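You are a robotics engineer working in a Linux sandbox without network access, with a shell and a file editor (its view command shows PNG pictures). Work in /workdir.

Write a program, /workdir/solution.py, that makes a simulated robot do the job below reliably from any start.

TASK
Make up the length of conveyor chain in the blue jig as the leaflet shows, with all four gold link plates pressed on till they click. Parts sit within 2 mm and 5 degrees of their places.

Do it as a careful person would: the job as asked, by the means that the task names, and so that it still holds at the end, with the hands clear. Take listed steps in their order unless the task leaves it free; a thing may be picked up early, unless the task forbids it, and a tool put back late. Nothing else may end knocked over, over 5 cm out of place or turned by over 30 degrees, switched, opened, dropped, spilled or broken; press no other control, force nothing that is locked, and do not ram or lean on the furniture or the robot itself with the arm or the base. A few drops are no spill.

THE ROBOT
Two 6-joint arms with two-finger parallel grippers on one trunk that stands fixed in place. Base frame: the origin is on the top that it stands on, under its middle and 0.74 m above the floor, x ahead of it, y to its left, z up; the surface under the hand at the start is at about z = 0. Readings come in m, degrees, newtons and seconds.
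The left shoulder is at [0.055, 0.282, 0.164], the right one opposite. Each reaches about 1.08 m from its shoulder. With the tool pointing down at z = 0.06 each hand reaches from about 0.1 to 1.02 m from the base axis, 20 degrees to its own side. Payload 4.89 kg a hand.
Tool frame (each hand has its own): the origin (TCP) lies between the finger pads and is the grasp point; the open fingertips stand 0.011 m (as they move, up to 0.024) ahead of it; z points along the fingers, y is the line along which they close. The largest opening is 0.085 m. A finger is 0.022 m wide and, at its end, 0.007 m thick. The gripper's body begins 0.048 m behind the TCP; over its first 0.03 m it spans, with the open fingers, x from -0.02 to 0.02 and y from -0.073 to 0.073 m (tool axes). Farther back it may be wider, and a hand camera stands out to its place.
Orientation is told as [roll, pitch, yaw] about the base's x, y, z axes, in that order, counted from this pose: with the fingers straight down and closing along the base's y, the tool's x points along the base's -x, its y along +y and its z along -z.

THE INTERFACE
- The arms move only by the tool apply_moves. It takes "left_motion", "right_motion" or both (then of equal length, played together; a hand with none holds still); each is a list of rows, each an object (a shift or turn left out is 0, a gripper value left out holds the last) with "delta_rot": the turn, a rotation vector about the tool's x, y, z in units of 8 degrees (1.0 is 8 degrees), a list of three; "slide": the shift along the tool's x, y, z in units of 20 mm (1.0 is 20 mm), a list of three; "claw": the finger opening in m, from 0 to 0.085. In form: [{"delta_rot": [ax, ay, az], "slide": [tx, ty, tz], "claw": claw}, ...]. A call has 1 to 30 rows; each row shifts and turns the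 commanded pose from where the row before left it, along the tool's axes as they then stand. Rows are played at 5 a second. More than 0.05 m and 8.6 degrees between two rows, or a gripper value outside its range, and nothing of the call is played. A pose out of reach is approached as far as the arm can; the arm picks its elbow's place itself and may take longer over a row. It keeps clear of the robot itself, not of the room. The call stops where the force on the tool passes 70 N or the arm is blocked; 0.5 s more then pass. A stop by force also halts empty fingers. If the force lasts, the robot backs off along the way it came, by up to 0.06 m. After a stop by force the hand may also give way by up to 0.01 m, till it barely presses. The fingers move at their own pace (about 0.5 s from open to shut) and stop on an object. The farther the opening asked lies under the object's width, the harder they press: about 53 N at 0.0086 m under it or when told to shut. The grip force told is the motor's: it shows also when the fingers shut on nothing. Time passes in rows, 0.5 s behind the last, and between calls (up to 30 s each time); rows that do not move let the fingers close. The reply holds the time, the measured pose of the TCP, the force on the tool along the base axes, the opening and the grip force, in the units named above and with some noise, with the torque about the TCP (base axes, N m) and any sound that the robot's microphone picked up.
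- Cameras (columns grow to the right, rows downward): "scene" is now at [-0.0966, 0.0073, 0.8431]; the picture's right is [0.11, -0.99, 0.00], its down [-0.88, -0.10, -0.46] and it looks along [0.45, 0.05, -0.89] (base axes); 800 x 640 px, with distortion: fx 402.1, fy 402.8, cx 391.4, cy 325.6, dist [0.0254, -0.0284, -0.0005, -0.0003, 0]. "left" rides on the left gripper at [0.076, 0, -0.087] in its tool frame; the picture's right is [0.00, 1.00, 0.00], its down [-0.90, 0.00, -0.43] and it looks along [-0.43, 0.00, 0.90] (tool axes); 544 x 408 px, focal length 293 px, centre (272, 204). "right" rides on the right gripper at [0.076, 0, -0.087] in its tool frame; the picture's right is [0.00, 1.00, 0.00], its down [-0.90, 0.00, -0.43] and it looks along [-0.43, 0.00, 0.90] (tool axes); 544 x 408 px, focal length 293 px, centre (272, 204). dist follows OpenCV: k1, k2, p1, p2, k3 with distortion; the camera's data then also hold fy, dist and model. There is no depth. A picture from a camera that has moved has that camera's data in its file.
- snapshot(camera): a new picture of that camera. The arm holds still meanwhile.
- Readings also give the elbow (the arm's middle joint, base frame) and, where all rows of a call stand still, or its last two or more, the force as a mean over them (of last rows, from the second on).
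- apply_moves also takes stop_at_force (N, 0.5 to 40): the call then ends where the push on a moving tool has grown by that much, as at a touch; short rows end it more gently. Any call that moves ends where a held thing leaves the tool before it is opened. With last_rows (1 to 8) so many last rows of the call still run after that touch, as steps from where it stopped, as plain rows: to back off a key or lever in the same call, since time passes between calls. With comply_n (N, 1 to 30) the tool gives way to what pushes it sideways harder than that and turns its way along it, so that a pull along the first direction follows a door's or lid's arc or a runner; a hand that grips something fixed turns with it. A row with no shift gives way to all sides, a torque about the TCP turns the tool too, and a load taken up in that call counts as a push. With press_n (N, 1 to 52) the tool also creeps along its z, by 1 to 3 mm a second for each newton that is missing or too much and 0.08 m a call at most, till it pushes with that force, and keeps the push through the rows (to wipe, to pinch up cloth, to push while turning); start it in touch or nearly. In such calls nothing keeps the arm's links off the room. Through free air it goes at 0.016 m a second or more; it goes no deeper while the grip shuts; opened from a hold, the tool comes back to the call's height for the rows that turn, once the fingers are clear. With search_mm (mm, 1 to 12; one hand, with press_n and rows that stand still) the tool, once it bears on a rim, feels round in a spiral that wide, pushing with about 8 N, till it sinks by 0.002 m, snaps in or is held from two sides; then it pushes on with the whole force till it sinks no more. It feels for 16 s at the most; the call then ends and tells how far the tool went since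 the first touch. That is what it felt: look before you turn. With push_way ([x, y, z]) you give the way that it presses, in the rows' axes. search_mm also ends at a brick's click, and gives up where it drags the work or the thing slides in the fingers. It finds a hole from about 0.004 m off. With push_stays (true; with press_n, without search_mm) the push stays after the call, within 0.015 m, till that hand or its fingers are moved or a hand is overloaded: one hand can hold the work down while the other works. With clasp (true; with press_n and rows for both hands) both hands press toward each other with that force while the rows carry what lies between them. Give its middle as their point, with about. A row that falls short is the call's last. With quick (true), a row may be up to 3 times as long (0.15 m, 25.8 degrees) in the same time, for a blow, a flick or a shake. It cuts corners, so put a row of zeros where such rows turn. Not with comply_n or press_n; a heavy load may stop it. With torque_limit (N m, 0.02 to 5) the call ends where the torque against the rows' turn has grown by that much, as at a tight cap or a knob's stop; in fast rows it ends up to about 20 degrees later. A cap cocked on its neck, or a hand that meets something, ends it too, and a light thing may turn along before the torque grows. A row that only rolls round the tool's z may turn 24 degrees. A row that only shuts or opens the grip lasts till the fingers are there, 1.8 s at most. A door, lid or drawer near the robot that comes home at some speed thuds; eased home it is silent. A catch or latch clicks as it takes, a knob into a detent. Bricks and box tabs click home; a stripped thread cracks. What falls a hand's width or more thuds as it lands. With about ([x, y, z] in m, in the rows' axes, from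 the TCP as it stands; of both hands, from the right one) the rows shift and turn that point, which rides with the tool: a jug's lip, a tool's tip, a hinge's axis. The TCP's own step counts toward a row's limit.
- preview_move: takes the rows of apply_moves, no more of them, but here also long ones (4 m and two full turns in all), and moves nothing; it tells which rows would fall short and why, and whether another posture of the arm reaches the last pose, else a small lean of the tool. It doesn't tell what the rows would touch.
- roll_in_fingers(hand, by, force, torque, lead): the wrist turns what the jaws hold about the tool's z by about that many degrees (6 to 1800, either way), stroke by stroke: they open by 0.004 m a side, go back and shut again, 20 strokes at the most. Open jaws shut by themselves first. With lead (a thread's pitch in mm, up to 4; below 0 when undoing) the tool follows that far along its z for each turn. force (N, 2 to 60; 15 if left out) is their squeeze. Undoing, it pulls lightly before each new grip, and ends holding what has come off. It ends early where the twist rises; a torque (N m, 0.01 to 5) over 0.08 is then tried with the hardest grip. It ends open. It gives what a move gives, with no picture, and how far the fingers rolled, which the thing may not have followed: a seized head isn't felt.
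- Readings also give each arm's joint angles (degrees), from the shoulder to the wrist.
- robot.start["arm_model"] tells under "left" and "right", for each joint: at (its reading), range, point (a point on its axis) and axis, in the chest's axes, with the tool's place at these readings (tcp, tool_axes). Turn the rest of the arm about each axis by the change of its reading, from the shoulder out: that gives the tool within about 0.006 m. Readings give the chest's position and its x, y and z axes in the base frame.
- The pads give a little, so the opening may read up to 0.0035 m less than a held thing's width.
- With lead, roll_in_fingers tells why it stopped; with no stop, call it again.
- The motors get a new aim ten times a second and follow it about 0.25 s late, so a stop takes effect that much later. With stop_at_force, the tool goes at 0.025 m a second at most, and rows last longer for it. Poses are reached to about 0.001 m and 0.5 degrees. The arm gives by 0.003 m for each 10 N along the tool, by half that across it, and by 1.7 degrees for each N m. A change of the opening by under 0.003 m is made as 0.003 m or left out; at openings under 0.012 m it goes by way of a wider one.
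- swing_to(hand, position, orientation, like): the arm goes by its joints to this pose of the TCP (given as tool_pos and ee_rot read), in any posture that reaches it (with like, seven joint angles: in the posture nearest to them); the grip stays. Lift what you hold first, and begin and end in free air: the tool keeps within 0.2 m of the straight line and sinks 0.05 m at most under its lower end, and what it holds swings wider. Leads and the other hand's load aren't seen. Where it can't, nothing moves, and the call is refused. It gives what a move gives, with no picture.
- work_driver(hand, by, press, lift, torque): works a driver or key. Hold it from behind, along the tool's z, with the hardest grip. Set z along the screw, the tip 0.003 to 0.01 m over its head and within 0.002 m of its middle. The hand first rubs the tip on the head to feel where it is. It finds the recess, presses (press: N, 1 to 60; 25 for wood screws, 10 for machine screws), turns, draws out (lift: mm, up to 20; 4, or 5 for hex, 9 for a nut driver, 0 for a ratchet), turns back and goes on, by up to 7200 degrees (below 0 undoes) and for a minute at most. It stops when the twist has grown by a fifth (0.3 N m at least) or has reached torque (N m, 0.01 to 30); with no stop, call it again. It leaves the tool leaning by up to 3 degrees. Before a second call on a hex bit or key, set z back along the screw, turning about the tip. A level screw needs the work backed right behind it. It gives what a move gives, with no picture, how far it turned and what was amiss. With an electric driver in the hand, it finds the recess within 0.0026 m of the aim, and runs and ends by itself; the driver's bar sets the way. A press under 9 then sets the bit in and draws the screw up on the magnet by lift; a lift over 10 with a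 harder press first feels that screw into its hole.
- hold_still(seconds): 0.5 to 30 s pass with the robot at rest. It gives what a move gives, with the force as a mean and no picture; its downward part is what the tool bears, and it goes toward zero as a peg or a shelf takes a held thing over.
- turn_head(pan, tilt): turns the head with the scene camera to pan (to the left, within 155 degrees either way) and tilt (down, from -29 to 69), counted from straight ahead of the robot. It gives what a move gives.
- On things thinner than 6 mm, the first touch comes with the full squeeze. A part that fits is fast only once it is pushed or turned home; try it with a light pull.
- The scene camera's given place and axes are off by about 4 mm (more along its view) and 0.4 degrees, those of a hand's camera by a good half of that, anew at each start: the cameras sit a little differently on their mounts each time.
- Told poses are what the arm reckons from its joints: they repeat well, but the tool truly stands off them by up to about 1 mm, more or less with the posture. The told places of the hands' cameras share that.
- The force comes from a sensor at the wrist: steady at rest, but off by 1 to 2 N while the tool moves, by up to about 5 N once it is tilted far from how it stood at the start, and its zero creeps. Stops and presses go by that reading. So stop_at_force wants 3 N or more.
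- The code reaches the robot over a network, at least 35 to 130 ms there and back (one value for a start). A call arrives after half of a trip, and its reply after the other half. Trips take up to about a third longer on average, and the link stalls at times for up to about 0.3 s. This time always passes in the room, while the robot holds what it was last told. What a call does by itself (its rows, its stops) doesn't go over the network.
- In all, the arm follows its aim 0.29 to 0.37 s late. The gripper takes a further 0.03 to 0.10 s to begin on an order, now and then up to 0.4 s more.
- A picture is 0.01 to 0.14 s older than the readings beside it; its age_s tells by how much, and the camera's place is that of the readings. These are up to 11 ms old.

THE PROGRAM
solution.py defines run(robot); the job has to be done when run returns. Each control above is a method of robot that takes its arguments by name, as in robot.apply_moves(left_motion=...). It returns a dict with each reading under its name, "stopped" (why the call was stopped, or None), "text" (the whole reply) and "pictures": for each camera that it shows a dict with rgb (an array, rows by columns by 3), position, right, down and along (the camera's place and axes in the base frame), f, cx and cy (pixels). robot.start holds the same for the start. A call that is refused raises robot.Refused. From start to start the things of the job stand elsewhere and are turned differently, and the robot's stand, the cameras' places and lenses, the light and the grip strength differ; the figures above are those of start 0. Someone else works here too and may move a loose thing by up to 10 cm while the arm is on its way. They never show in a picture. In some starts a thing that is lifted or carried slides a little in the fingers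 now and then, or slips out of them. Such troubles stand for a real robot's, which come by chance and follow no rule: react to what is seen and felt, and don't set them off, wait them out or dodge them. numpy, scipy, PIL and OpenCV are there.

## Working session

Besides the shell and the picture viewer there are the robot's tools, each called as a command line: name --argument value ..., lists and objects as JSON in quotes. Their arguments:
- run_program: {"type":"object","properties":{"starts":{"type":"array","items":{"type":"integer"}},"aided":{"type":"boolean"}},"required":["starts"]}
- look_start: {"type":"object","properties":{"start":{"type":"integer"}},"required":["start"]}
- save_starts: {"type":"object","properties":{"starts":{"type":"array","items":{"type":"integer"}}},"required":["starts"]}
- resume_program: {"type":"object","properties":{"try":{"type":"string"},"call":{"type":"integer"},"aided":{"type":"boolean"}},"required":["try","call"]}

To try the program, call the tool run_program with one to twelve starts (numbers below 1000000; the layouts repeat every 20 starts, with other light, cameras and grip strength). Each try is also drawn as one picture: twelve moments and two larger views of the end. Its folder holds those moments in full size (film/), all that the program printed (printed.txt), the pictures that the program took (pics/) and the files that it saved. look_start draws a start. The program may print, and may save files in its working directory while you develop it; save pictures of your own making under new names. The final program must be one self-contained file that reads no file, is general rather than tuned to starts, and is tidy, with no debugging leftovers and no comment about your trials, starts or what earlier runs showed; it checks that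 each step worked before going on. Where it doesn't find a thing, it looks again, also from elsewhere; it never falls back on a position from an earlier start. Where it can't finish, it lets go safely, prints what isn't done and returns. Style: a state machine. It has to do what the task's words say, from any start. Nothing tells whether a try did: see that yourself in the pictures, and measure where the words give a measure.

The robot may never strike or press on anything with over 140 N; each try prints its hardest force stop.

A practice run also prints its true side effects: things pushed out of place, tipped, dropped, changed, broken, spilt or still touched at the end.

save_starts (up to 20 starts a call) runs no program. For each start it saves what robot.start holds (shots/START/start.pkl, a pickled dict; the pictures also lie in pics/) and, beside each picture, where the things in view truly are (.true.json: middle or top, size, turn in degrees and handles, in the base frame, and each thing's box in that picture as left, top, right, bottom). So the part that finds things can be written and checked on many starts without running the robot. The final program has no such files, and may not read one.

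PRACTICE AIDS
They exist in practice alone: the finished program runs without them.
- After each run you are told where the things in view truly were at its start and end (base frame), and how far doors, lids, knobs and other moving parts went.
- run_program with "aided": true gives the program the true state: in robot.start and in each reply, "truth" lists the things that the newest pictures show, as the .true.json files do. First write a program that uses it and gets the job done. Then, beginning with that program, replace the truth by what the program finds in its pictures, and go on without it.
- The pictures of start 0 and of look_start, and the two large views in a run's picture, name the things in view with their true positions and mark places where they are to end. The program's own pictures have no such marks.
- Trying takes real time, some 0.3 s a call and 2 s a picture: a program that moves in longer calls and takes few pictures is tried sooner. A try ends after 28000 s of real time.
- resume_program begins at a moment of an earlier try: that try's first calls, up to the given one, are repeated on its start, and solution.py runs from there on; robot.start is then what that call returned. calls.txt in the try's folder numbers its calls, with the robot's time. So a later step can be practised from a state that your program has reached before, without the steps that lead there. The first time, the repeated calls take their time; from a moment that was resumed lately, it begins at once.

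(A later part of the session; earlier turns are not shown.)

```bash
cd /workdir; cat src/70_job.py
```

```text
# ---------------------------------------------------------------------------------- the job

SETBACKS_PER_PART = 20
TRIES_PER_GRIP = 3
PRESS_LIMIT = 50
WIDE_OPEN = 0.085
FULL_SQUEEZE = 0.02
WIDE_SEARCH = 0.08
SCAN_SPOTS = ((0.25, -0.35), (0.5, -0.3), (0.3, 0.0), (0.5, 0.3), (0.25, 0.35))


class Job:
    """The state machine: each state is a method that returns the next state, or None at the end.
    A state that meets trouble raises a Setback, which leads to `recover`."""

    def __init__(self, robot):
        self.robot = robot
        self.cell = Cell(robot)
        self.seats = seats_in_order()
        self.seat = self.seats[0]
        self.arm = self.cell.arms[0]
        self.jig = self.rest_on_jig = self.table = self.table_before = None
        self.scanned = self.wrong_way_up = False
        self.leads, self.hunches, self.last_seen, self.misses, self.eyes, self.fumbles = [], [], [], [], [], []
        self.lead = self.sight = self.part = self.plan = self.held = self.goal = self.let_go_at = self.came_from = None
        self.tries = 0

    def run(self):
        state = self.rise
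        while state:
            if state.__name__ in ("locate", "survey"):  # DBG
                print(f"[{self.arm.reply['time']}] {state.__name__} {self.seat}")  # DBG
            try:
                state = state()
            except (Setback, self.robot.Refused) as trouble:
                self.note(trouble)
                beyond = self.seat.setbacks - SETBACKS_PER_PART
                state = self.recover if beyond < 3 else self.let_go if beyond == 3 else None
        missing = ", ".join(str(seat) for seat in self.seats if not seat.filled)
        print(f"Not done: {missing}" if missing else "The chain is made up, with all four plates clicked on.")

    # helpers

    @property
    def floor(self):
        """The table's height as the arm in use reckons it."""
        return self.arm.jig[2, 3]

    @property
    def spent(self):
        return self.seat.setbacks >= SETBACKS_PER_PART

    @property
    def assembly(self):
        """The jig with the parts that are in it."""
        parts = [(SHAPES[seat.kind], seat.pose(np.eye(4))) for seat in self.seats if seat.filled]
        return Group([(JIG, np.eye(4)), *parts])

    @property
    def plate_rest(self):
        """The plate rest's pose as the arm in use reckons it."""
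        return self.arm.jig @ self.rest_on_jig

    def holding(self):
        return self.held is not None and self.arm.squeeze > 10 and self.arm.opening > 0.004

    def by_the_jig(self, spot, reach):
        return (np.abs(carry(inverse(self.jig), (*spot, 0))[:2]) < np.add((0.16, 0.03), reach)).all()

    def hidden(self, spot, eye):
        """The share of the ground round the spot that the jig and the chain hide from this eye."""
        if self.jig is None or not self.by_the_jig(spot, 0.06):
            return 0
        ground = [(*spot + offset, 0.018) for offset in product((-0.015, 0, 0.015), repeat=2)]
        return self.assembly.hides(carry(inverse(self.jig), ground), carry(inverse(self.jig), eye)).mean()

    def note(self, trouble):
        print(f"{self.seat}: {trouble}")
        self.seat.setbacks += 1

    def miss(self, why, weight=0.5):
        """A setback that counts against the lead in hand."""
        self.misses.append((self.lead.spot, weight))
        return Setback(why)

    def hover(self, spot, height, arms):
        """Bring one of these hands over the spot, by preference to a side that it has not looked from
        and from which the chain is not in the way."""
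        options = []
        for arm, turn, lean in product(arms, range(-135, 136, 45), (0, -15, 15, -30, 30)):
            pose = tool_pose((*spot, 0.015), arm.heading(spot) + turn, lean) @ frame((-0.025, 0, 0.015 - height))
            eye = (pose @ arm.mount)[:3, 3]
            stale = sum(near(eye, former, 0.09) for former in self.eyes)
            cost = abs(lean) / 30 + 2 * stale + 8 * self.hidden(spot, eye) + self.cell.effort(arm, [pose])
            options.append((cost, arm, pose))
        for _, self.arm, pose in sorted(options, key=lambda option: option[0])[:12]:
            if self.cell.travel(self.arm, pose, claw=WIDE_OPEN):
                return True
        return False

    def look_at_lead(self, arms):
        if not self.hover(self.lead.spot, 0.11, arms):
            raise self.miss("no hand has room to look there")
        view = self.arm.look([(self.assembly, self.arm.jig)])
        self.eyes.append(view.eye)
        return view

    def go_over_seat(self, hold):
        """Bring the hand over the seat, whichever way round has room, for this pose of it on the part."""
        arm, seat = self.arm, self.seat
        for self.goal in sorted(seat.poses(arm.jig), key=lambda pose: self.cell.effort(arm, [pose @ hold])):
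            if self.cell.travel(arm, shifted(self.goal @ hold, dz=CARRY - seat.z), [self.goal @ hold]):
                return
        raise Setback("the hand has no room over the jig")

    def jig_in(self, view, part):
        """The jig's pose as this view shows it round the seat, with the part in front of it."""
        jig, around = self.arm.jig, frame(self.seat.pose(self.arm.jig)[:3, 3])
        view.screens.append((SHAPES[self.seat.kind], part))
        fit = view.fit(self.assembly, jig, (1.5, 1.5, 0.7, 0.3, 0.3, 0.3), around, (3, 2, 1.5, 1.5))
        dbg("seat", view, self.assembly, fit)  # DBG
        print("  seat off", untwist(inverse(self.goal) @ fit.pose @ inverse(jig) @ self.goal))  # DBG
        view.screens.pop()
        return fit.pose if fit.score > FAIR else jig

    def clear_off(self):
        self.arm.go(at_height(self.arm.aim, max(self.arm.aim[2, 3], HOVER + 0.012)), pace=0.02)

    # getting ready

    def rise(self):
        for self.arm in self.cell.arms:
            self.arm.go(at_height(self.arm.aim, max(self.arm.aim[2, 3], 0.34)), within=0.008)
        return self.survey

    def survey(self):
        """See with the scene camera where things lie; a part that was let go is looked for first."""
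        self.robot.turn_head(pan=0, tilt=66)
        self.cell.park_both()
        self.table = TableMap(View(self.robot.snapshot(camera="scene")["pictures"]["scene"]), self.cell.spheres())
        self.cell.solids, self.scanned = self.table.solids(), False
        if self.jig is None:
            fit = find_jig(self.table)
            if fit.score < SURE:
                return self.scan
            self.jig = fit.pose
        self.rest_on_jig = inverse(self.jig) @ find_plate_rest(self.table, self.jig).pose
        self.leads, self.hunches = self.table.leads(self.jig), list(self.last_seen)
        if self.let_go_at is not None:
            self.hunches += [Lead(spot, self.seat.kind, np.linalg.norm(spot - self.let_go_at) * 7 - 2.5, 0.045)
                             for spot in self.table.newcomers(self.table_before, self.assembly, self.jig)]
            self.hunches.append(Lead(self.let_go_at, self.seat.kind, -1.5, WIDE_SEARCH))
        print([(l.kind[:3], *np.round(l.spot * 1000).astype(int).tolist(), l.doubt) for l in self.leads + self.hunches])  # DBG
        return self.calibrate

    def scan(self):
        """Look over the table with the hand cameras, for what the scene camera has not shown."""
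        self.scanned = True
        tables = [TableMap(self.arm.look(), self.cell.spheres())
                  for spot in SCAN_SPOTS if self.hover(np.array(spot), 0.33, self.cell.arms)]
        if self.jig is None:
            fit = best_of(find_jig(table) for table in tables)
            if fit.score < FAIR:
                raise Setback("the jig is not to be seen")
            self.jig = fit.pose
            return self.survey
        self.hunches += [replace(lead, doubt=lead.doubt + 1) for table in tables for lead in table.leads(self.jig)
                         if self.cell.gap_to_solids(np.array([(*lead.spot, 0.02, 0.04)])) > 0]
        self.hunches += [Lead(carry(self.jig, (x, 0.014, 0))[:2], self.seat.kind, 1.5, WIDE_SEARCH)
                         for x in (-0.13, 0, 0.13)]
        print([(l.kind[:3], *np.round(l.spot * 1000).astype(int).tolist(), l.doubt) for l in self.leads + self.hunches])  # DBG
        return self.choose

    def calibrate(self):
        for self.arm in self.cell.arms[::-1]:
            if self.arm.jig is None:
                calibrate(self.cell, self.arm, self.jig)
        return self.choose

    # finding a part and taking it

    def choose(self):
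        self.seat = next((seat for seat in self.seats if not seat.filled), self.seats[-1])
        if self.seat.filled:
            return self.finish
        kind, home = self.seat.kind, self.seat.pose(self.jig)[:2, 3]

        def doubt(lead):
            missed = sum(weight for spot, weight in self.misses if near(spot, lead.spot, 0.03))
            return lead.doubt + (lead.kind != kind) + missed + np.linalg.norm(lead.spot - home)

        leads = [lead for lead in self.leads + self.hunches if SHAPES[lead.kind].colour == SHAPES[kind].colour]
        self.lead = min(leads, key=doubt, default=None)
        if not self.scanned and (self.lead is None or doubt(self.lead) > 2):
            return self.scan
        if self.lead is None:
            raise Setback("no such part is to be seen")
        return self.locate

    def locate(self):
        self.sight = self.look_at_lead(self.cell.arms)
        fit = find_flat(self.sight, self.seat.kind, self.lead, self.floor)
        dbg("locate", self.sight, SHAPES[self.seat.kind], fit)  # DBG
        self.part = fit.pose
        points = carry(inverse(self.plate_rest) @ fit.pose, TUMBLED_SHAPES[self.seat.kind].sharp[:, :3])
        may_lean = self.by_the_jig(fit.pose[:2, 3], 0.035) or PLATE_REST.contains(points).any()
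        return self.approach if fit.score > CLEAR and not may_lean else self.search

    def search(self):
        """Look from a second side, for a part that may have tumbled or come to rest on something.
        Where top and bottom look alike, it is taken to have toppled away from where it came from."""
        arm, kind, lead = self.arm, self.seat.kind, self.lead
        views = [self.sight, self.look_at_lead([arm])]
        seats = [seat for seat in self.seats if seat.kind == kind and not seat.filled]
        vacant = [seat.pose(arm.jig) for seat in seats]
        hunches = [pose for pose in vacant if near(pose[:2, 3], lead.spot, lead.radius)] + [self.part]
        levels = (0, 0.016, 0.032, 0.046) if self.by_the_jig(lead.spot, lead.radius) else (0, 0.016)
        taken = [seat.pose(arm.jig) for seat in self.seats if seat.filled]
        fit = find_anyhow(views, kind, lead, self.floor, levels, hunches, taken)
        dump(self, views, hunches, len(levels) > 2, fit)  # DBG
        for view in views:  # DBG
            dbg("search", view, shape_of(kind, fit.pose), fit)  # DBG
        if fit.score < max(SURE - 0.025 * self.seat.setbacks, FAIR):
            raise self.miss("it does not lie where it seemed to", 1)
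        away = 0 * UP if self.came_from is None else unit((carry(fit.pose, 0.014 * UP) - self.came_from) * (1, 1, 0))
        self.part = facing(kind, fit.pose, UP + 0.7 * away)
        for seat in seats:
            if seat.holds(self.part, arm.jig) and not self.wrong_way_up:
                self.seat = seat
                return self.return_to_seat
        return self.approach

    def approach(self):
        kind, spot = self.seat.kind, self.part[:2, 3]
        self.leads = [lead for lead in self.leads if lead is not self.lead and not near(lead.spot, spot, 0.025)]
        self.lead = Lead(spot, kind)
        self.last_seen = [self.lead]
        self.seat.trodden.append(self.part)
        planner = Planner(self.cell, self.table, self.assembly, self.arm.jig, self.plate_rest, self.seat,
                          self.part, self.wrong_way_up, self.fumbles)
        for self.plan in planner.plans():
            self.arm, grasp = self.plan.arm, self.part @ self.plan.grip.hold
            if self.cell.travel(self.arm, over(self.arm, grasp), [grasp], claw=WIDE_OPEN):
                break
        else:
            self.fumbles = []
            raise self.miss("no hand has room to take it")
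        self.fumbles.append(grasp)
        print(f"  grip {self.plan.cost:.1f}", self.arm.hand, round(self.plan.grip.width, 4), round(180 - tilt_of(grasp)), None if self.plan.landing is None else (self.plan.landing[:3, 3], round(tilt_of(self.plan.landing)), round(180 - tilt_of(self.plan.landing @ self.plan.grip.hold))))  # DBG
        view, shape = self.arm.look([(self.assembly, self.arm.jig)]), shape_of(kind, self.part)
        slack = LYING_FLAT if tilt_of(self.part) < 1.5 else (3, 3, 0.5, 0.7, 0.7, 3)
        guesses = [self.part, *sweep([view], shape, [self.part], 0.006, 2)]
        fit = best_of(view.fit(shape, guess, slack) for guess in guesses)
        dbg("approach", view, shape, fit, self.part)  # DBG
        if fit.score < FAIR:
            raise self.miss("it is no longer where it was")
        self.part = fit.pose
        return self.pick if self.plan.drag is None else self.drag

    def drag(self):
        arm, touch = self.arm, self.part @ self.plan.grip.hold
        arm.grip(0)
        if arm.lower(touch, [0.008]) or not arm.lower(touch, [-0.015], pace=0.002):
            raise self.miss("the fingertips did not come down on it")
        print("  touched", untwist(inverse(touch) @ arm.pose), arm.force)  # DBG
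        arm.drag(self.plan.drag)
        print("  dragged", untwist(inverse(touch) @ arm.pose), arm.force)  # DBG
        self.clear_off()
        self.lead, self.eyes = Lead(self.lead.spot + self.plan.drag[:2] / 2, self.seat.kind, radius=0.045), []
        self.note("drawn aside, to be taken from there")
        return self.finish if self.spent else self.locate

    def pick(self):
        arm, grip, kind = self.arm, self.plan.grip, self.seat.kind
        grasp = self.part @ grip.hold
        start, way = arm.aim[2, 3] - grasp[2, 3], way_up(grasp)
        arm.grip(self.plan.opening)
        if arm.lower(grasp, (start - 0.008, start - 0.016, 0.004), way=way):
            raise self.miss("the fingers met something on the way down")
        last, pace = (-0.002 * (grip.width < 0.03), 0.001) if kind == "link plate" else (0, 0.002)
        for _ in range(2):
            arm.lower(grasp, [last], pace, touch=4, way=way)
            if arm.pose[2, 3] < grasp[2, 3] + 0.003:
                break
        else:
            raise self.miss("the fingers stopped short of it")
        arm.grip(max(grip.width - FULL_SQUEEZE, 0))
        print("  gripped", arm.opening, arm.squeeze, untwist(inverse(grasp) @ arm.pose))  # DBG
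        if abs(arm.opening + 0.001 - grip.width) > 0.004:
            raise self.miss("the fingers did not get hold of it")
        self.held, self.let_go_at, self.tries = inverse(grip.hold), None, 0
        self.table_before, self.came_from = self.table, self.part[:3, 3]
        self.hunches, self.last_seen, self.eyes, self.fumbles = [], [], [], []
        lowest = carry(self.part, TUMBLED_SHAPES[kind].sharp[:, :3])[:, 2].min()
        lift = max(CARRY - lowest, 0.02, 0 if self.plan.landing is None else SWING_HEIGHT - grasp[2, 3])
        arm.go(shifted(arm.aim, dz=lift), pace=0.02)
        return self.bring if self.plan.landing is None else self.set_down

    def set_down(self):
        arm, landing = self.arm, self.plan.landing
        tool = landing @ inverse(self.held)
        if not self.cell.travel(arm, at_height(tool, SWING_HEIGHT), [tool]):
            raise Setback("there is no room to set it down")
        arm.go(shifted(tool, dz=0.045))
        if not arm.lower(tool, [0.012]):
            arm.lower(tool, [-0.012], pace=0.002, touch=4)
        print("  landed", untwist(inverse(tool) @ arm.pose), arm.force)  # DBG
        self.held, self.let_go_at, self.came_from = None, landing[:2, 3], carry(landing, -0.1 * UP)
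        self.wrong_way_up &= tilt_of(landing) < 90
        arm.grip(self.plan.opening)
        arm.go(at_height(arm.aim, 0.12), pace=0.02)
        self.lead = Lead(landing[:2, 3], self.seat.kind)
        self.note("set down, to be taken anew")
        return self.finish if self.spent else self.locate

    # putting it in its seat

    def bring(self):
        self.go_over_seat(inverse(self.held))
        return self.align

    def align(self):
        """Measure the part in the fingers and the jig under it in one picture."""
        view = self.arm.look()
        fit = find_in_hand(view, self.seat.kind, self.plan.grip, self.held)
        dbg("held", view, SHAPES[self.seat.kind], fit, view.tool @ self.held)  # DBG
        if fit.score < FAINT:
            raise Setback("it is not to be made out in the fingers")
        self.held = inverse(view.tool) @ fit.pose
        self.goal = self.jig_in(view, fit.pose) @ inverse(self.arm.jig) @ self.goal
        return self.insert

    def insert(self):
        arm, seat = self.arm, self.seat
        home, arm.clicked = self.goal @ inverse(self.held), False
        pocket = seat.z == JIG_TOP
        mouth, near_enough = (0.007, 0.002) if pocket else (JIG_TOP + PIN_HEIGHT - seat.z, 0.003)
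        arm.go(shifted(home, dz=CARRY - seat.z))
        if arm.lower(home, (mouth + 0.009, mouth + 0.006, mouth + 0.003)):
            raise Setback("it met something on the way down")
        off = untwist(inverse(self.goal) @ arm.pose @ self.held)  # DBG
        arm.sink(home[2, 3] - 0.002, touch=10)
        print("  mouth", off[[0, 1, 3, 4, 5]], "down", untwist(inverse(self.goal) @ arm.pose @ self.held)[:3], arm.force)  # DBG
        if arm.pose[2, 3] - home[2, 3] > near_enough and not arm.clicked:
            arm.search()
            arm.sink(home[2, 3] - 0.003, touch=6)
            print("  search", untwist(inverse(self.goal) @ arm.pose @ self.held), arm.force)  # DBG
        seat.filled = seat.kind == "link plate" and arm.clicked
        if not seat.filled and (arm.pose[2, 3] - home[2, 3] > near_enough or not self.holding()):
            raise Setback("it did not go in")
        self.held, self.let_go_at = None, self.goal[:2, 3]
        arm.grip(self.plan.opening)
        if seat.kind == "link plate" and not seat.filled:
            arm.go(shifted(arm.aim, dz=0.014))
            return self.press
        self.clear_off()
        return self.tick_off if seat.filled else self.check

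    def return_to_seat(self):
        self.go_over_seat(PRESSING_HOLD)
        self.arm.clicked = False
        return self.press if self.seat.kind == "link plate" else self.check

    def check(self):
        """See that the part is home. Black edges show only faintly in the jig, so a roller link
        also has to hide what lies under it."""
        arm, seat, shape = self.arm, self.seat, SHAPES[self.seat.kind]
        arm.grip(WIDE_OPEN)
        view = arm.look()
        jig = self.jig_in(view, self.goal)
        view.screens.append((self.assembly, jig))
        fit = view.fit(shape, seat.pose(jig), (1, 1, 1, 1, 1, 2))
        dbg("placed", view, SHAPES[seat.kind], fit, seat.pose(jig))  # DBG
        if shape.colour == "black":
            there = fit.score > FAINT and not view.sees_through(shape, fit.pose)
        else:
            there = fit.score > SURE
        if not there or not seat.holds(fit.pose, jig):
            raise self.miss("it does not sit right")
        return self.tick_off

    def press(self):
        """Push the plate home with the fingertips, which pass on either side of the pins. A plate clicks
        on only one way up, and its faces look alike: one that stays silent is to be turned over."""
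        arm, seat = self.arm, self.seat
        top = max((self.goal @ PRESSING_HOLD @ turn for turn in (np.eye(4), HALF_TURN)),
                  key=lambda pose: pose[:3, 0] @ arm.aim[:3, 0])
        arm.go(at_height(top, arm.aim[2, 3]), claw=0.012)
        arm.lower(top, (0.009, 0.006, -0.004), pace=0.002)
        print("  touched", untwist(inverse(top) @ arm.pose), arm.force)  # DBG
        while not arm.clicked and arm.force[2] < PRESS_LIMIT and top[2, 3] - arm.aim[2, 3] < 0.028:
            if arm.move(shifted(arm.aim, dz=-0.003 if arm.force[2] < 35 else -0.002), pace=0.002):
                break
        print("  pressed", [int(arm.clicked)], untwist(inverse(top) @ arm.pose), arm.force, arm.opening, (arm.pose[2, 3] - arm.aim[2, 3]) / MM)  # DBG
        seat.filled, self.wrong_way_up = arm.clicked, not arm.clicked
        arm.move(shifted(top, dz=0.003))
        arm.grip(0.018)
        self.clear_off()
        if seat.filled:
            return self.tick_off
        self.note("it has not clicked")
        self.part = self.goal
        return self.finish if self.spent else self.approach

    def tick_off(self):
        self.seat.filled, self.let_go_at = True, None
        self.hunches, self.last_seen, self.misses, self.eyes = [], [], [], []
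        return self.choose

    # troubles and endings

    def recover(self):
        """Get the hand into free air, then carry on from wherever things stand."""
        arm = self.arm
        arm.play([{}])
        if self.holding():
            arm.go(shifted(arm.aim, dz=max(CARRY - (arm.aim @ self.held)[2, 3], 0)), pace=0.01)
            self.tries += 1
            once_more = self.plan.landing is None and self.tries < TRIES_PER_GRIP and not self.spent
            return self.bring if once_more else self.put_aside
        if self.held is not None:
            self.held, self.let_go_at = None, arm.pose[:2, 3]
            print("LOST at", arm.pose[:3, 3] / MM, arm.reply["time"])  # DBG
        if arm.aim[2, 3] < HOVER + 0.01:
            arm.grip(min(arm.opening + 0.008 * (arm.squeeze > 10), WIDE_OPEN))
            self.clear_off()
        if self.seat.filled:
            self.let_go_at = None
        return self.finish if self.spent else self.survey

    def put_aside(self):
        """Choose a free spot for the part in the fingers; each further try takes another."""
        arm, here, former = self.arm, self.lead.spot, self.plan.landing
        rest = resting(self.seat.kind, UP if former is None else former[2, :3])
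        spots = [spot for spot in self.table.free_spots if former is None or not near(spot, former[:2, 3], 0.05)]
        options = landings(self.cell, arm, arm.aim, inverse(self.held), rest, spots, self.table.clutter(here))
        self.plan.landing = next(options, frame((*here, self.floor)) @ rest)
        return self.set_down

    def let_go(self):
        """The last resort: put whatever is held down on what lies under it, and draw back."""
        if self.holding():
            self.arm.move(at_height(self.arm.aim, 0.0), pace=0.005, stop_at_force=4)
            self.held = None
            self.arm.grip(self.plan.opening)
        self.clear_off()
        return None

    def finish(self):
        self.cell.park_both()
        return None


def run(robot):
    import contextlib  # DBG
    with open("log.txt", "w") as log, contextlib.redirect_stdout(log):  # DBG
        Job(robot).run()  # DBG
    print("".join(l[:100].rstrip() + "\n" for l in open("log.txt") if not l.startswith(("  ", "[", "calib")))[-600:]); return  # DBG
    Job(robot).run()
```

```bash
cd /workdir; cat dev/m_rest2.py; for s in 2 7 14 17; do echo "== $s"; grep -n -v -E "^(\[|calib|  (seat|mouth|dbg))" runs/051_start$s/log.txt | awk '/link plate|LOST|grip |gripped|landed|touched|dragged/' | tail -n 45 | cut -c1-150; done
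```

```text
class DropJob(Job):
    def __init__(self, robot):
        super().__init__(robot)
        self.rng = np.random.default_rng(int(abs(sum(robot.start["left_tool_pos"]) + robot.start["pictures"]["scene"]["f"]) * 1e4) + SEED)
        self.dropped = set()

    def bring(self):
        key = (self.seat.kind, self.seat.number)
        first = key not in self.dropped
        self.dropped.add(key)
        if not first or self.rng.random() > (1 if self.seat.kind == "link plate" else RATE):
            return super().bring()
        r, arm = self.rng, self.arm
        for _ in range(20):
            part = self.plate_rest @ frame((r.uniform(-.11, .11), 0, CARRY - .002), (0, 0, r.uniform(0, 360)))
            part = shifted(part, dx=-r.uniform(0, .06))
            tool = part @ inverse(self.held)
            if arm.lowest(tool) > .05 and self.cell.crowding(arm, [tool]) < .1 and self.cell.travel(arm, tool):
                break
        print("  DROP", self.seat, (inverse(self.plate_rest) @ part)[:3, 3] / MM, round(yaw_of(part)))
        arm.grip(.085)
        raise Setback("test drop")


def run(robot):
    import contextlib
    with open("log.txt", "w") as log, contextlib.redirect_stdout(log):
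        DropJob(robot).run()
    print("".join(l[:70].rstrip() + "\n" for l in open("log.txt") if not l.startswith(("  ", "[", "calib", "LOST")) and "test drop" not in l and "set down" not in l)[-900:])
== 2
159:  touched [-0.26  0.59  0.31  0.    0.16  0.2 ] [-0.5  0.4  1.4]
160:  dragged [ -0.41 -29.31   0.2   -0.1   -0.04   0.2 ] [-4.8  0.9  8.4]
161:link plate 1: drawn aside, to be taken from there
167:  grip 6.2 right 0.025 36 (array([ 0.44,  0.26, -0.  ]), 0, 36)
169:link plate 1: the fingers met something on the way down
177:  grip 0.9 right 0.0568 0 (array([ 0.44,  0.26, -0.  ]), 0, 0)
179:  gripped 0.0568 46.1 [ 0.51  0.5  -0.37 -0.04  0.12  0.03]
180:  landed [ 0.3  0.7 -0.3  0.   0.3 -0. ] [-0.8  0.4  0.6]
181:link plate 1: set down, to be taken anew
184:  grip 0.1 right 0.023 0 None
186:  gripped 0.0215 45.6 [ 0.4  -0.29  0.22 -0.   -0.01 -0.27]
191:  touched [ 0.49 -0.32 -1.43  0.21  0.11  0.01] [-0.1  0.4  1.2]
196:  grip 0.1 right 0.023 0 None
198:  gripped 0.0215 46.0 [-0.35 -0.5   0.08 -0.    0.   -0.05]
199:  DROP link plate 2 [-23.93   0.9   62.  ] 165
200:link plate 2: test drop
201:LOST at [463.3 -67.1  85.1] 768.2
206:  grip 0.1 right 0.023 0 None
208:  gripped 0.0215 45.9 [-0.07  0.93  0.42  0.11  0.    0.4 ]
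213:  touched [-0.18  0.62 -1.41  0.09  0.06  0.26] [-1.1  0.4  1.4]
218:  grip 0.1 right 0.023 0 None
220:  gripped 0.022 45.7 [-0.73 -0.29  0.25  0.   -0.01 -0.02]
221:  DROP link plate 3 [-16.07  33.7   61.99] -26
222:link plate 3: test drop
223:LOST at [432.3 -58.2  85.7] 858.6
231:  grip 0.1 right 0.023 19 None
233:  gripped 0.0215 45.6 [-0.1   0.94  2.29 -0.15  0.35 -0.07]
238:  touched [-0.02 -0.57 -1.24  0.17 -0.18 -0.19] [-1.4  0.1  2.4]
243:  grip 0.1 right 0.023 0 None
245:  gripped 0.0215 46.3 [-0.12  0.4   0.22 -0.01  0.    0.27]
246:  DROP link plate 4 [21.36 22.71 62.  ] -73
247:link plate 4: test drop
248:LOST at [447.8 -24.1  85.6] 955.6
256:  grip 0.1 right 0.023 0 None
258:link plate 4: the fingers met something on the way down
266:  grip 0.0 right 0.025 0 (array([ 0.44,  0.26, -0.  ]), 0, 0)
268:link plate 4: the fingers met something on the way down
276:link plate 4: it does not lie where it seemed to
284:  grip 0.5 right 0.0548 0 (array([ 0.44,  0.26, -0.  ]), 0, 0)
286:  gripped 0.0535 45.7 [-0.01  0.36 -0.38  0.06  0.03 -0.1 ]
287:  landed [ 0.38 -0.14 -0.39 -0.2   0.   -0.  ] [-1.2  0.3  2. ]
288:link plate 4: set down, to be taken anew
291:  grip 0.1 right 0.023 0 None
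293:  gripped 0.022 46.0 [ 0.4  -0.12  0.31 -0.   -0.    0.17]
298:  touched [-0.07 -0.06 -1.44 -0.08  0.1   0.02] [-1.6  0.4  2.8]
== 7
172:link plate 2: test drop
173:LOST at [463.9 106.8  84.9] 670.4
178:  grip 0.0 right 0.023 0 None
181:  gripped 0.0032 0.2 [-0.48 -0.19 -1.01  0.2  -0.29 -0.05]
182:link plate 2: the fingers did not get hold of it
190:link plate 2: it does not lie where it seemed to
198:  grip 0.1 right 0.023 16 None
200:  gripped 0.022 47.1 [ 1.42 -0.11  1.69  0.14 -0.18  0.12]
205:  touched [-0.45 -0.05 -1.4   0.19 -0.11  0.1 ] [-1.  -0.5  1.3]
213:  grip 0.1 right 0.023 10 None
215:  gripped 0.0217 46.4 [-0.15  0.73 -0.57  0.05 -0.27  0.25]
216:  DROP link plate 3 [-21.02  30.27  61.98] -120
217:link plate 3: test drop
218:LOST at [451.1  97.1  84.9] 874.3
226:  grip 0.2 right 0.023 2 None
228:  gripped 0.0 9.2 [ 0.38  0.13 -3.48  0.46  0.05  0.11]
229:link plate 3: the fingers did not get hold of it
231:link plate 3: stopped in row 3 (right hand): the held thing left the tool; the commanded pose is now the measured one
239:  grip 1.3 right 0.025 18 (array([ 0.51, -0.25, -0.  ]), 0, 0)
241:  gripped 0.0053 0.1 [ 0.47 -0.34  1.85  0.16 -0.01  0.08]
242:link plate 3: the fingers did not get hold of it
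250:link plate 3: it does not lie where it seemed to
255:  grip 0.2 left 0.023 0 None
257:  gripped 0.022 46.6 [-0.33  0.44  0.17  0.09 -0.   -0.19]
262:  touched [ 0.19 -0.13 -1.67 -0.25 -0.2   0.01] [ 0.5 -0.4  0.7]
267:  grip 0.2 left 0.023 0 None
269:  gripped 0.0217 47.0 [ 0.11  0.28  0.25  0.   -0.09 -0.11]
270:  DROP link plate 4 [-76.22  37.57  62.04] -7
271:link plate 4: test drop
272:LOST at [462.4  45.7  85.4] 1119.6
277:  grip 0.0 right 0.023 0 None
279:  gripped 0.0217 47.1 [-0.34 -0.03  0.15 -0.   -0.01 -0.03]
284:  touched [-0.09 -0.14  0.17  0.03  0.13 -0.03] [-0.3 -0.2  0.5]
286:link plate 4: it has not clicked
287:  grip 40.0 right 0.025 0 (array([ 0.3 , -0.32, -0.  ]), 0, 0)
289:  gripped 0.0234 46.6 [ 0.01 -0.04  1.89  0.02  0.12  0.09]
290:  landed [ 0.33  0.1   0.21 -0.   -0.2  -0.1 ] [-0.7  0.7  0.5]
291:link plate 4: set down, to be taken anew
294:  grip 8.0 right 0.025 54 (array([ 0.41, -0.38,  0.03]), 111, 57)
296:  gripped 0.0234 47.1 [-0.31 -0.22 -0.25 -0.13  0.4   0.16]
297:  landed [-0.37 -0.1   0.15  0.07 -0.    0.11] [-0.4 -0.3  3.2]
298:link plate 4: set down, to be taken anew
301:  grip 0.1 right 0.023 0 None
303:  gripped 0.0217 47.4 [-0.13 -0.42  0.15 -0.    0.09  0.17]
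308:  touched [ 0.24 -0.24 -1.77  0.12 -0.02  0.12] [-1.1  0.8  1.5]
== 14
223:  grip 1.7 right 0.0548 17 (array([0.48, 0.26, 0.  ]), 0, 0)
225:  gripped 0.0536 45.3 [-0.03 -0.83 -0.58  0.44  0.09 -0.05]
226:  landed [-0.28  0.1  -0.85  0.3  -0.1  -0.2 ] [ 0.5 -0.6  1.2]
227:link plate 3: set down, to be taken anew
230:  grip 0.1 right 0.023 0 None
232:  gripped 0.022 45.7 [-0.17 -0.06  0.08 -0.1   0.09  0.29]
233:  DROP link plate 3 [-60.88  23.39  61.99] -99
234:link plate 3: test drop
235:LOST at [462.1 -30.5  85.1] 1071.8
240:  grip 0.1 right 0.023 0 None
242:  gripped 0.0023 0.0 [ 0.05 -0.02  2.05  0.1  -0.1   0.09]
243:link plate 3: the fingers did not get hold of it
251:  grip 0.2 left 0.023 12 None
253:  gripped 0.0 36.2 [ 0.41  0.57 -3.28 -0.31 -0.09 -0.04]
254:link plate 3: the fingers did not get hold of it
262:  grip 0.5 right 0.0568 0 (array([0.48, 0.26, 0.  ]), 0, 0)
264:  gripped 0.0373 2.7 [ 1.19 -0.66 -6.86  0.09  0.13 -0.25]
265:link plate 3: the fingers did not get hold of it
273:  grip 2.5 right 0.0548 0 (array([0.48, 0.26, 0.  ]), 0, 0)
275:link plate 3: the fingers stopped short of it
283:  grip 3.3 right 0.025 36 (array([0.48, 0.26, 0.  ]), 0, 36)
285:link plate 3: the fingers met something on the way down
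293:  grip 3.3 right 0.025 36 (array([0.48, 0.26, 0.  ]), 0, 36)
295:link plate 3: the fingers stopped short of it
303:  grip 0.0 right 0.023 0 None
305:link plate 3: the fingers met something on the way down
313:  grip 0.4 right 0.025 0 (array([ 0.51, -0.36,  0.  ]), 0, 0)
315:  gripped 0.0239 45.9 [-0.56 -0.86  0.3   0.43  0.07 -0.29]
316:  landed [-0.11 -0.71  0.22 -0.1   0.   -0.1 ] [ 0.2 -0.4 -0.2]
317:link plate 3: set down, to be taken anew
320:  grip 0.1 right 0.023 0 None
322:  gripped 0.022 45.7 [ 0.06 -0.63  0.12  0.   -0.01  0.  ]
327:  touched [-0.28 -0.24 -1.37  0.07 -0.27 -0.27] [ 0.2 -0.4 -0.1]
335:  grip 0.5 right 0.0568 0 (array([0.48, 0.26, 0.  ]), 0, 0)
337:  gripped 0.0569 46.1 [-0.42 -0.28 -0.2  -0.09  0.01 -0.08]
338:  landed [ 0.4  -0.6  -0.26 -0.2   0.   -0.  ] [-0.2 -0.1  0.4]
339:link plate 4: set down, to be taken anew
342:  grip 0.2 right 0.023 0 None
344:  gripped 0.0216 45.4 [-0.91 -0.19 -0.06 -0.   -0.    0.08]
345:  DROP link plate 4 [-52.44  51.6   61.99] -171
346:link plate 4: test drop
347:LOST at [440.7 -71.4  85. ] 1634.0
355:  grip 0.2 right 0.023 7 None
357:  gripped 0.022 45.6 [ 0.03  0.43  1.44  0.02  0.   -0.01]
362:  touched [-0.24 -0.33 -1.63  0.04  0.02  0.03] [-0.2  0.2  0.8]
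== 17
180:  gripped 0.0 42.8 [-0.75 -0.8  -2.48  0.2  -0.3   0.08]
181:link plate 2: the fingers did not get hold of it
189:  grip 0.5 right 0.0568 0 (array([0.47, 0.36, 0.  ]), 0, 0)
191:  gripped 0.0566 52.7 [ 0.19 -0.16  0.16 -0.04  0.23  0.04]
192:  landed [-0.2  -0.7  -0.27  0.1   0.    0.1 ] [0.  0.2 1.1]
193:link plate 2: set down, to be taken anew
196:  grip 0.1 right 0.023 0 None
198:  gripped 0.0217 53.4 [ 0.33  0.18 -0.08 -0.    0.   -0.09]
203:  touched [-0.46  0.09 -1.33 -0.03  0.13  0.15] [-0.5 -0.1  0.8]
208:  grip 0.1 right 0.023 0 None
210:  gripped 0.0217 52.5 [-0.02 -0.11 -0.03  0.1  -0.29 -0.02]
211:  DROP link plate 3 [14.11 42.17 62.07] -74
212:link plate 3: test drop
213:LOST at [407.6  87.2  86.6] 899.1
221:  grip 1.9 right 0.0568 24 (array([0.47, 0.36, 0.  ]), 0, 0)
223:  gripped 0.0566 52.8 [ 0.12 -0.13  0.03  0.15 -0.05  0.2 ]
224:  landed [ 0.5   0.   -0.67  0.3   0.2  -0.  ] [-0.1  0.6  0.6]
225:link plate 3: set down, to be taken anew
228:  grip 0.1 right 0.023 0 None
230:  gripped 0.0217 52.8 [ 0.01 -0.43 -0.13 -0.   -0.09  0.1 ]
235:  touched [-0.72  0.41 -1.72  0.06 -0.06  0.23] [-0.2  0.   1.4]
240:  grip 0.1 right 0.023 0 None
242:  gripped 0.0217 53.4 [ 0.18  0.85 -0.09  0.01  0.21 -0.29]
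243:  DROP link plate 4 [-29.73  33.89  62.05] 142
244:link plate 4: test drop
245:LOST at [419.4  37.4  87.4] 1036.5
253:  grip 0.5 right 0.025 11 (array([ 0.49, -0.26,  0.  ]), 0, 0)
255:  gripped 0.0239 52.7 [ 0.07 -1.05  1.52  0.39  0.07  0.18]
256:  landed [-0.11  0.21  0.02  0.1   0.1  -0.  ] [-0.2  0.1  1.4]
257:link plate 4: set down, to be taken anew
260:  grip 0.1 right 0.023 0 None
262:  gripped 0.0217 53.1 [ 0.09 -0.37  0.1   0.1   0.1  -0.3 ]
267:  touched [ 0.2  -0.13  0.18 -0.06 -0.27 -0.08] [-0.5  0.5  0.9]
269:link plate 4: it has not clicked
270:  grip 40.0 right 0.025 0 (array([ 0.49, -0.26,  0.  ]), 0, 0)
272:  gripped 0.0236 52.7 [ 0.16 -0.12  1.97  0.24  0.01 -0.04]
273:  landed [ 0.43 -0.1   0.02 -0.    0.1   0.1 ] [-0.4  0.   0.7]
274:link plate 4: set down, to be taken anew
277:  grip 6.7 right 0.025 63 (array([ 0.49, -0.38,  0.03]), 121, 58)
279:  gripped 0.0236 52.7 [-0.39  0.44 -0.41  0.05  0.11 -0.08]
280:  landed [-0.61  0.1   0.45 -0.25  0.2  -0.16] [ 1.1 -0.9  1.6]
281:link plate 4: set down, to be taken anew
284:  grip 0.0 right 0.023 0 None
286:  gripped 0.0217 53.0 [ 0.55  0.53  0.13 -0.1  -0.01 -0.12]
291:  touched [ 0.24 -0.24 -1.4   0.11 -0.19  0.05] [-1.   0.3  1.5]
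```

```bash
cd /workdir; cat dev/final.sh dev/build.sh; dev/final.sh; awk 'length>120' solution.py | wc -l; grep -c DBG solution.py; python -m pyflakes solution.py 2>&1 | head; wc -l solution.py; tail -5 solution.py; cp solution.py dev/final_v4.py; cp -r src dev/src_bak5
```

```text
#!/bin/bash
cd /workdir; cat $(ls src/*.py | sort) | grep -v '# DBG$' | cat -s > /tmp/one.py
python - <<'P'
import re
text = "".join(open(f).read() for f in sorted(__import__("glob").glob("/workdir/src/*.py")))
text = "".join(l for l in text.splitlines(True) if not l.rstrip().endswith("# DBG"))
text = re.sub(r"\n+(# -{20,} )", r"\n\n\n\1", text)
open("/workdir/solution.py", "w").write(text)
P
python -m py_compile solution.py && wc -l solution.py
#!/bin/bash
# usage: build.sh [extra files...]
cd /workdir; cat $(ls src/*.py | sort) "$@" > solution.py; python -m py_compile solution.py && wc -l solution.py
1996 solution.py
0
0
python3.13: No module named pyflakes
1996 solution.py
        return None


def run(robot):
    Job(robot).run()
```

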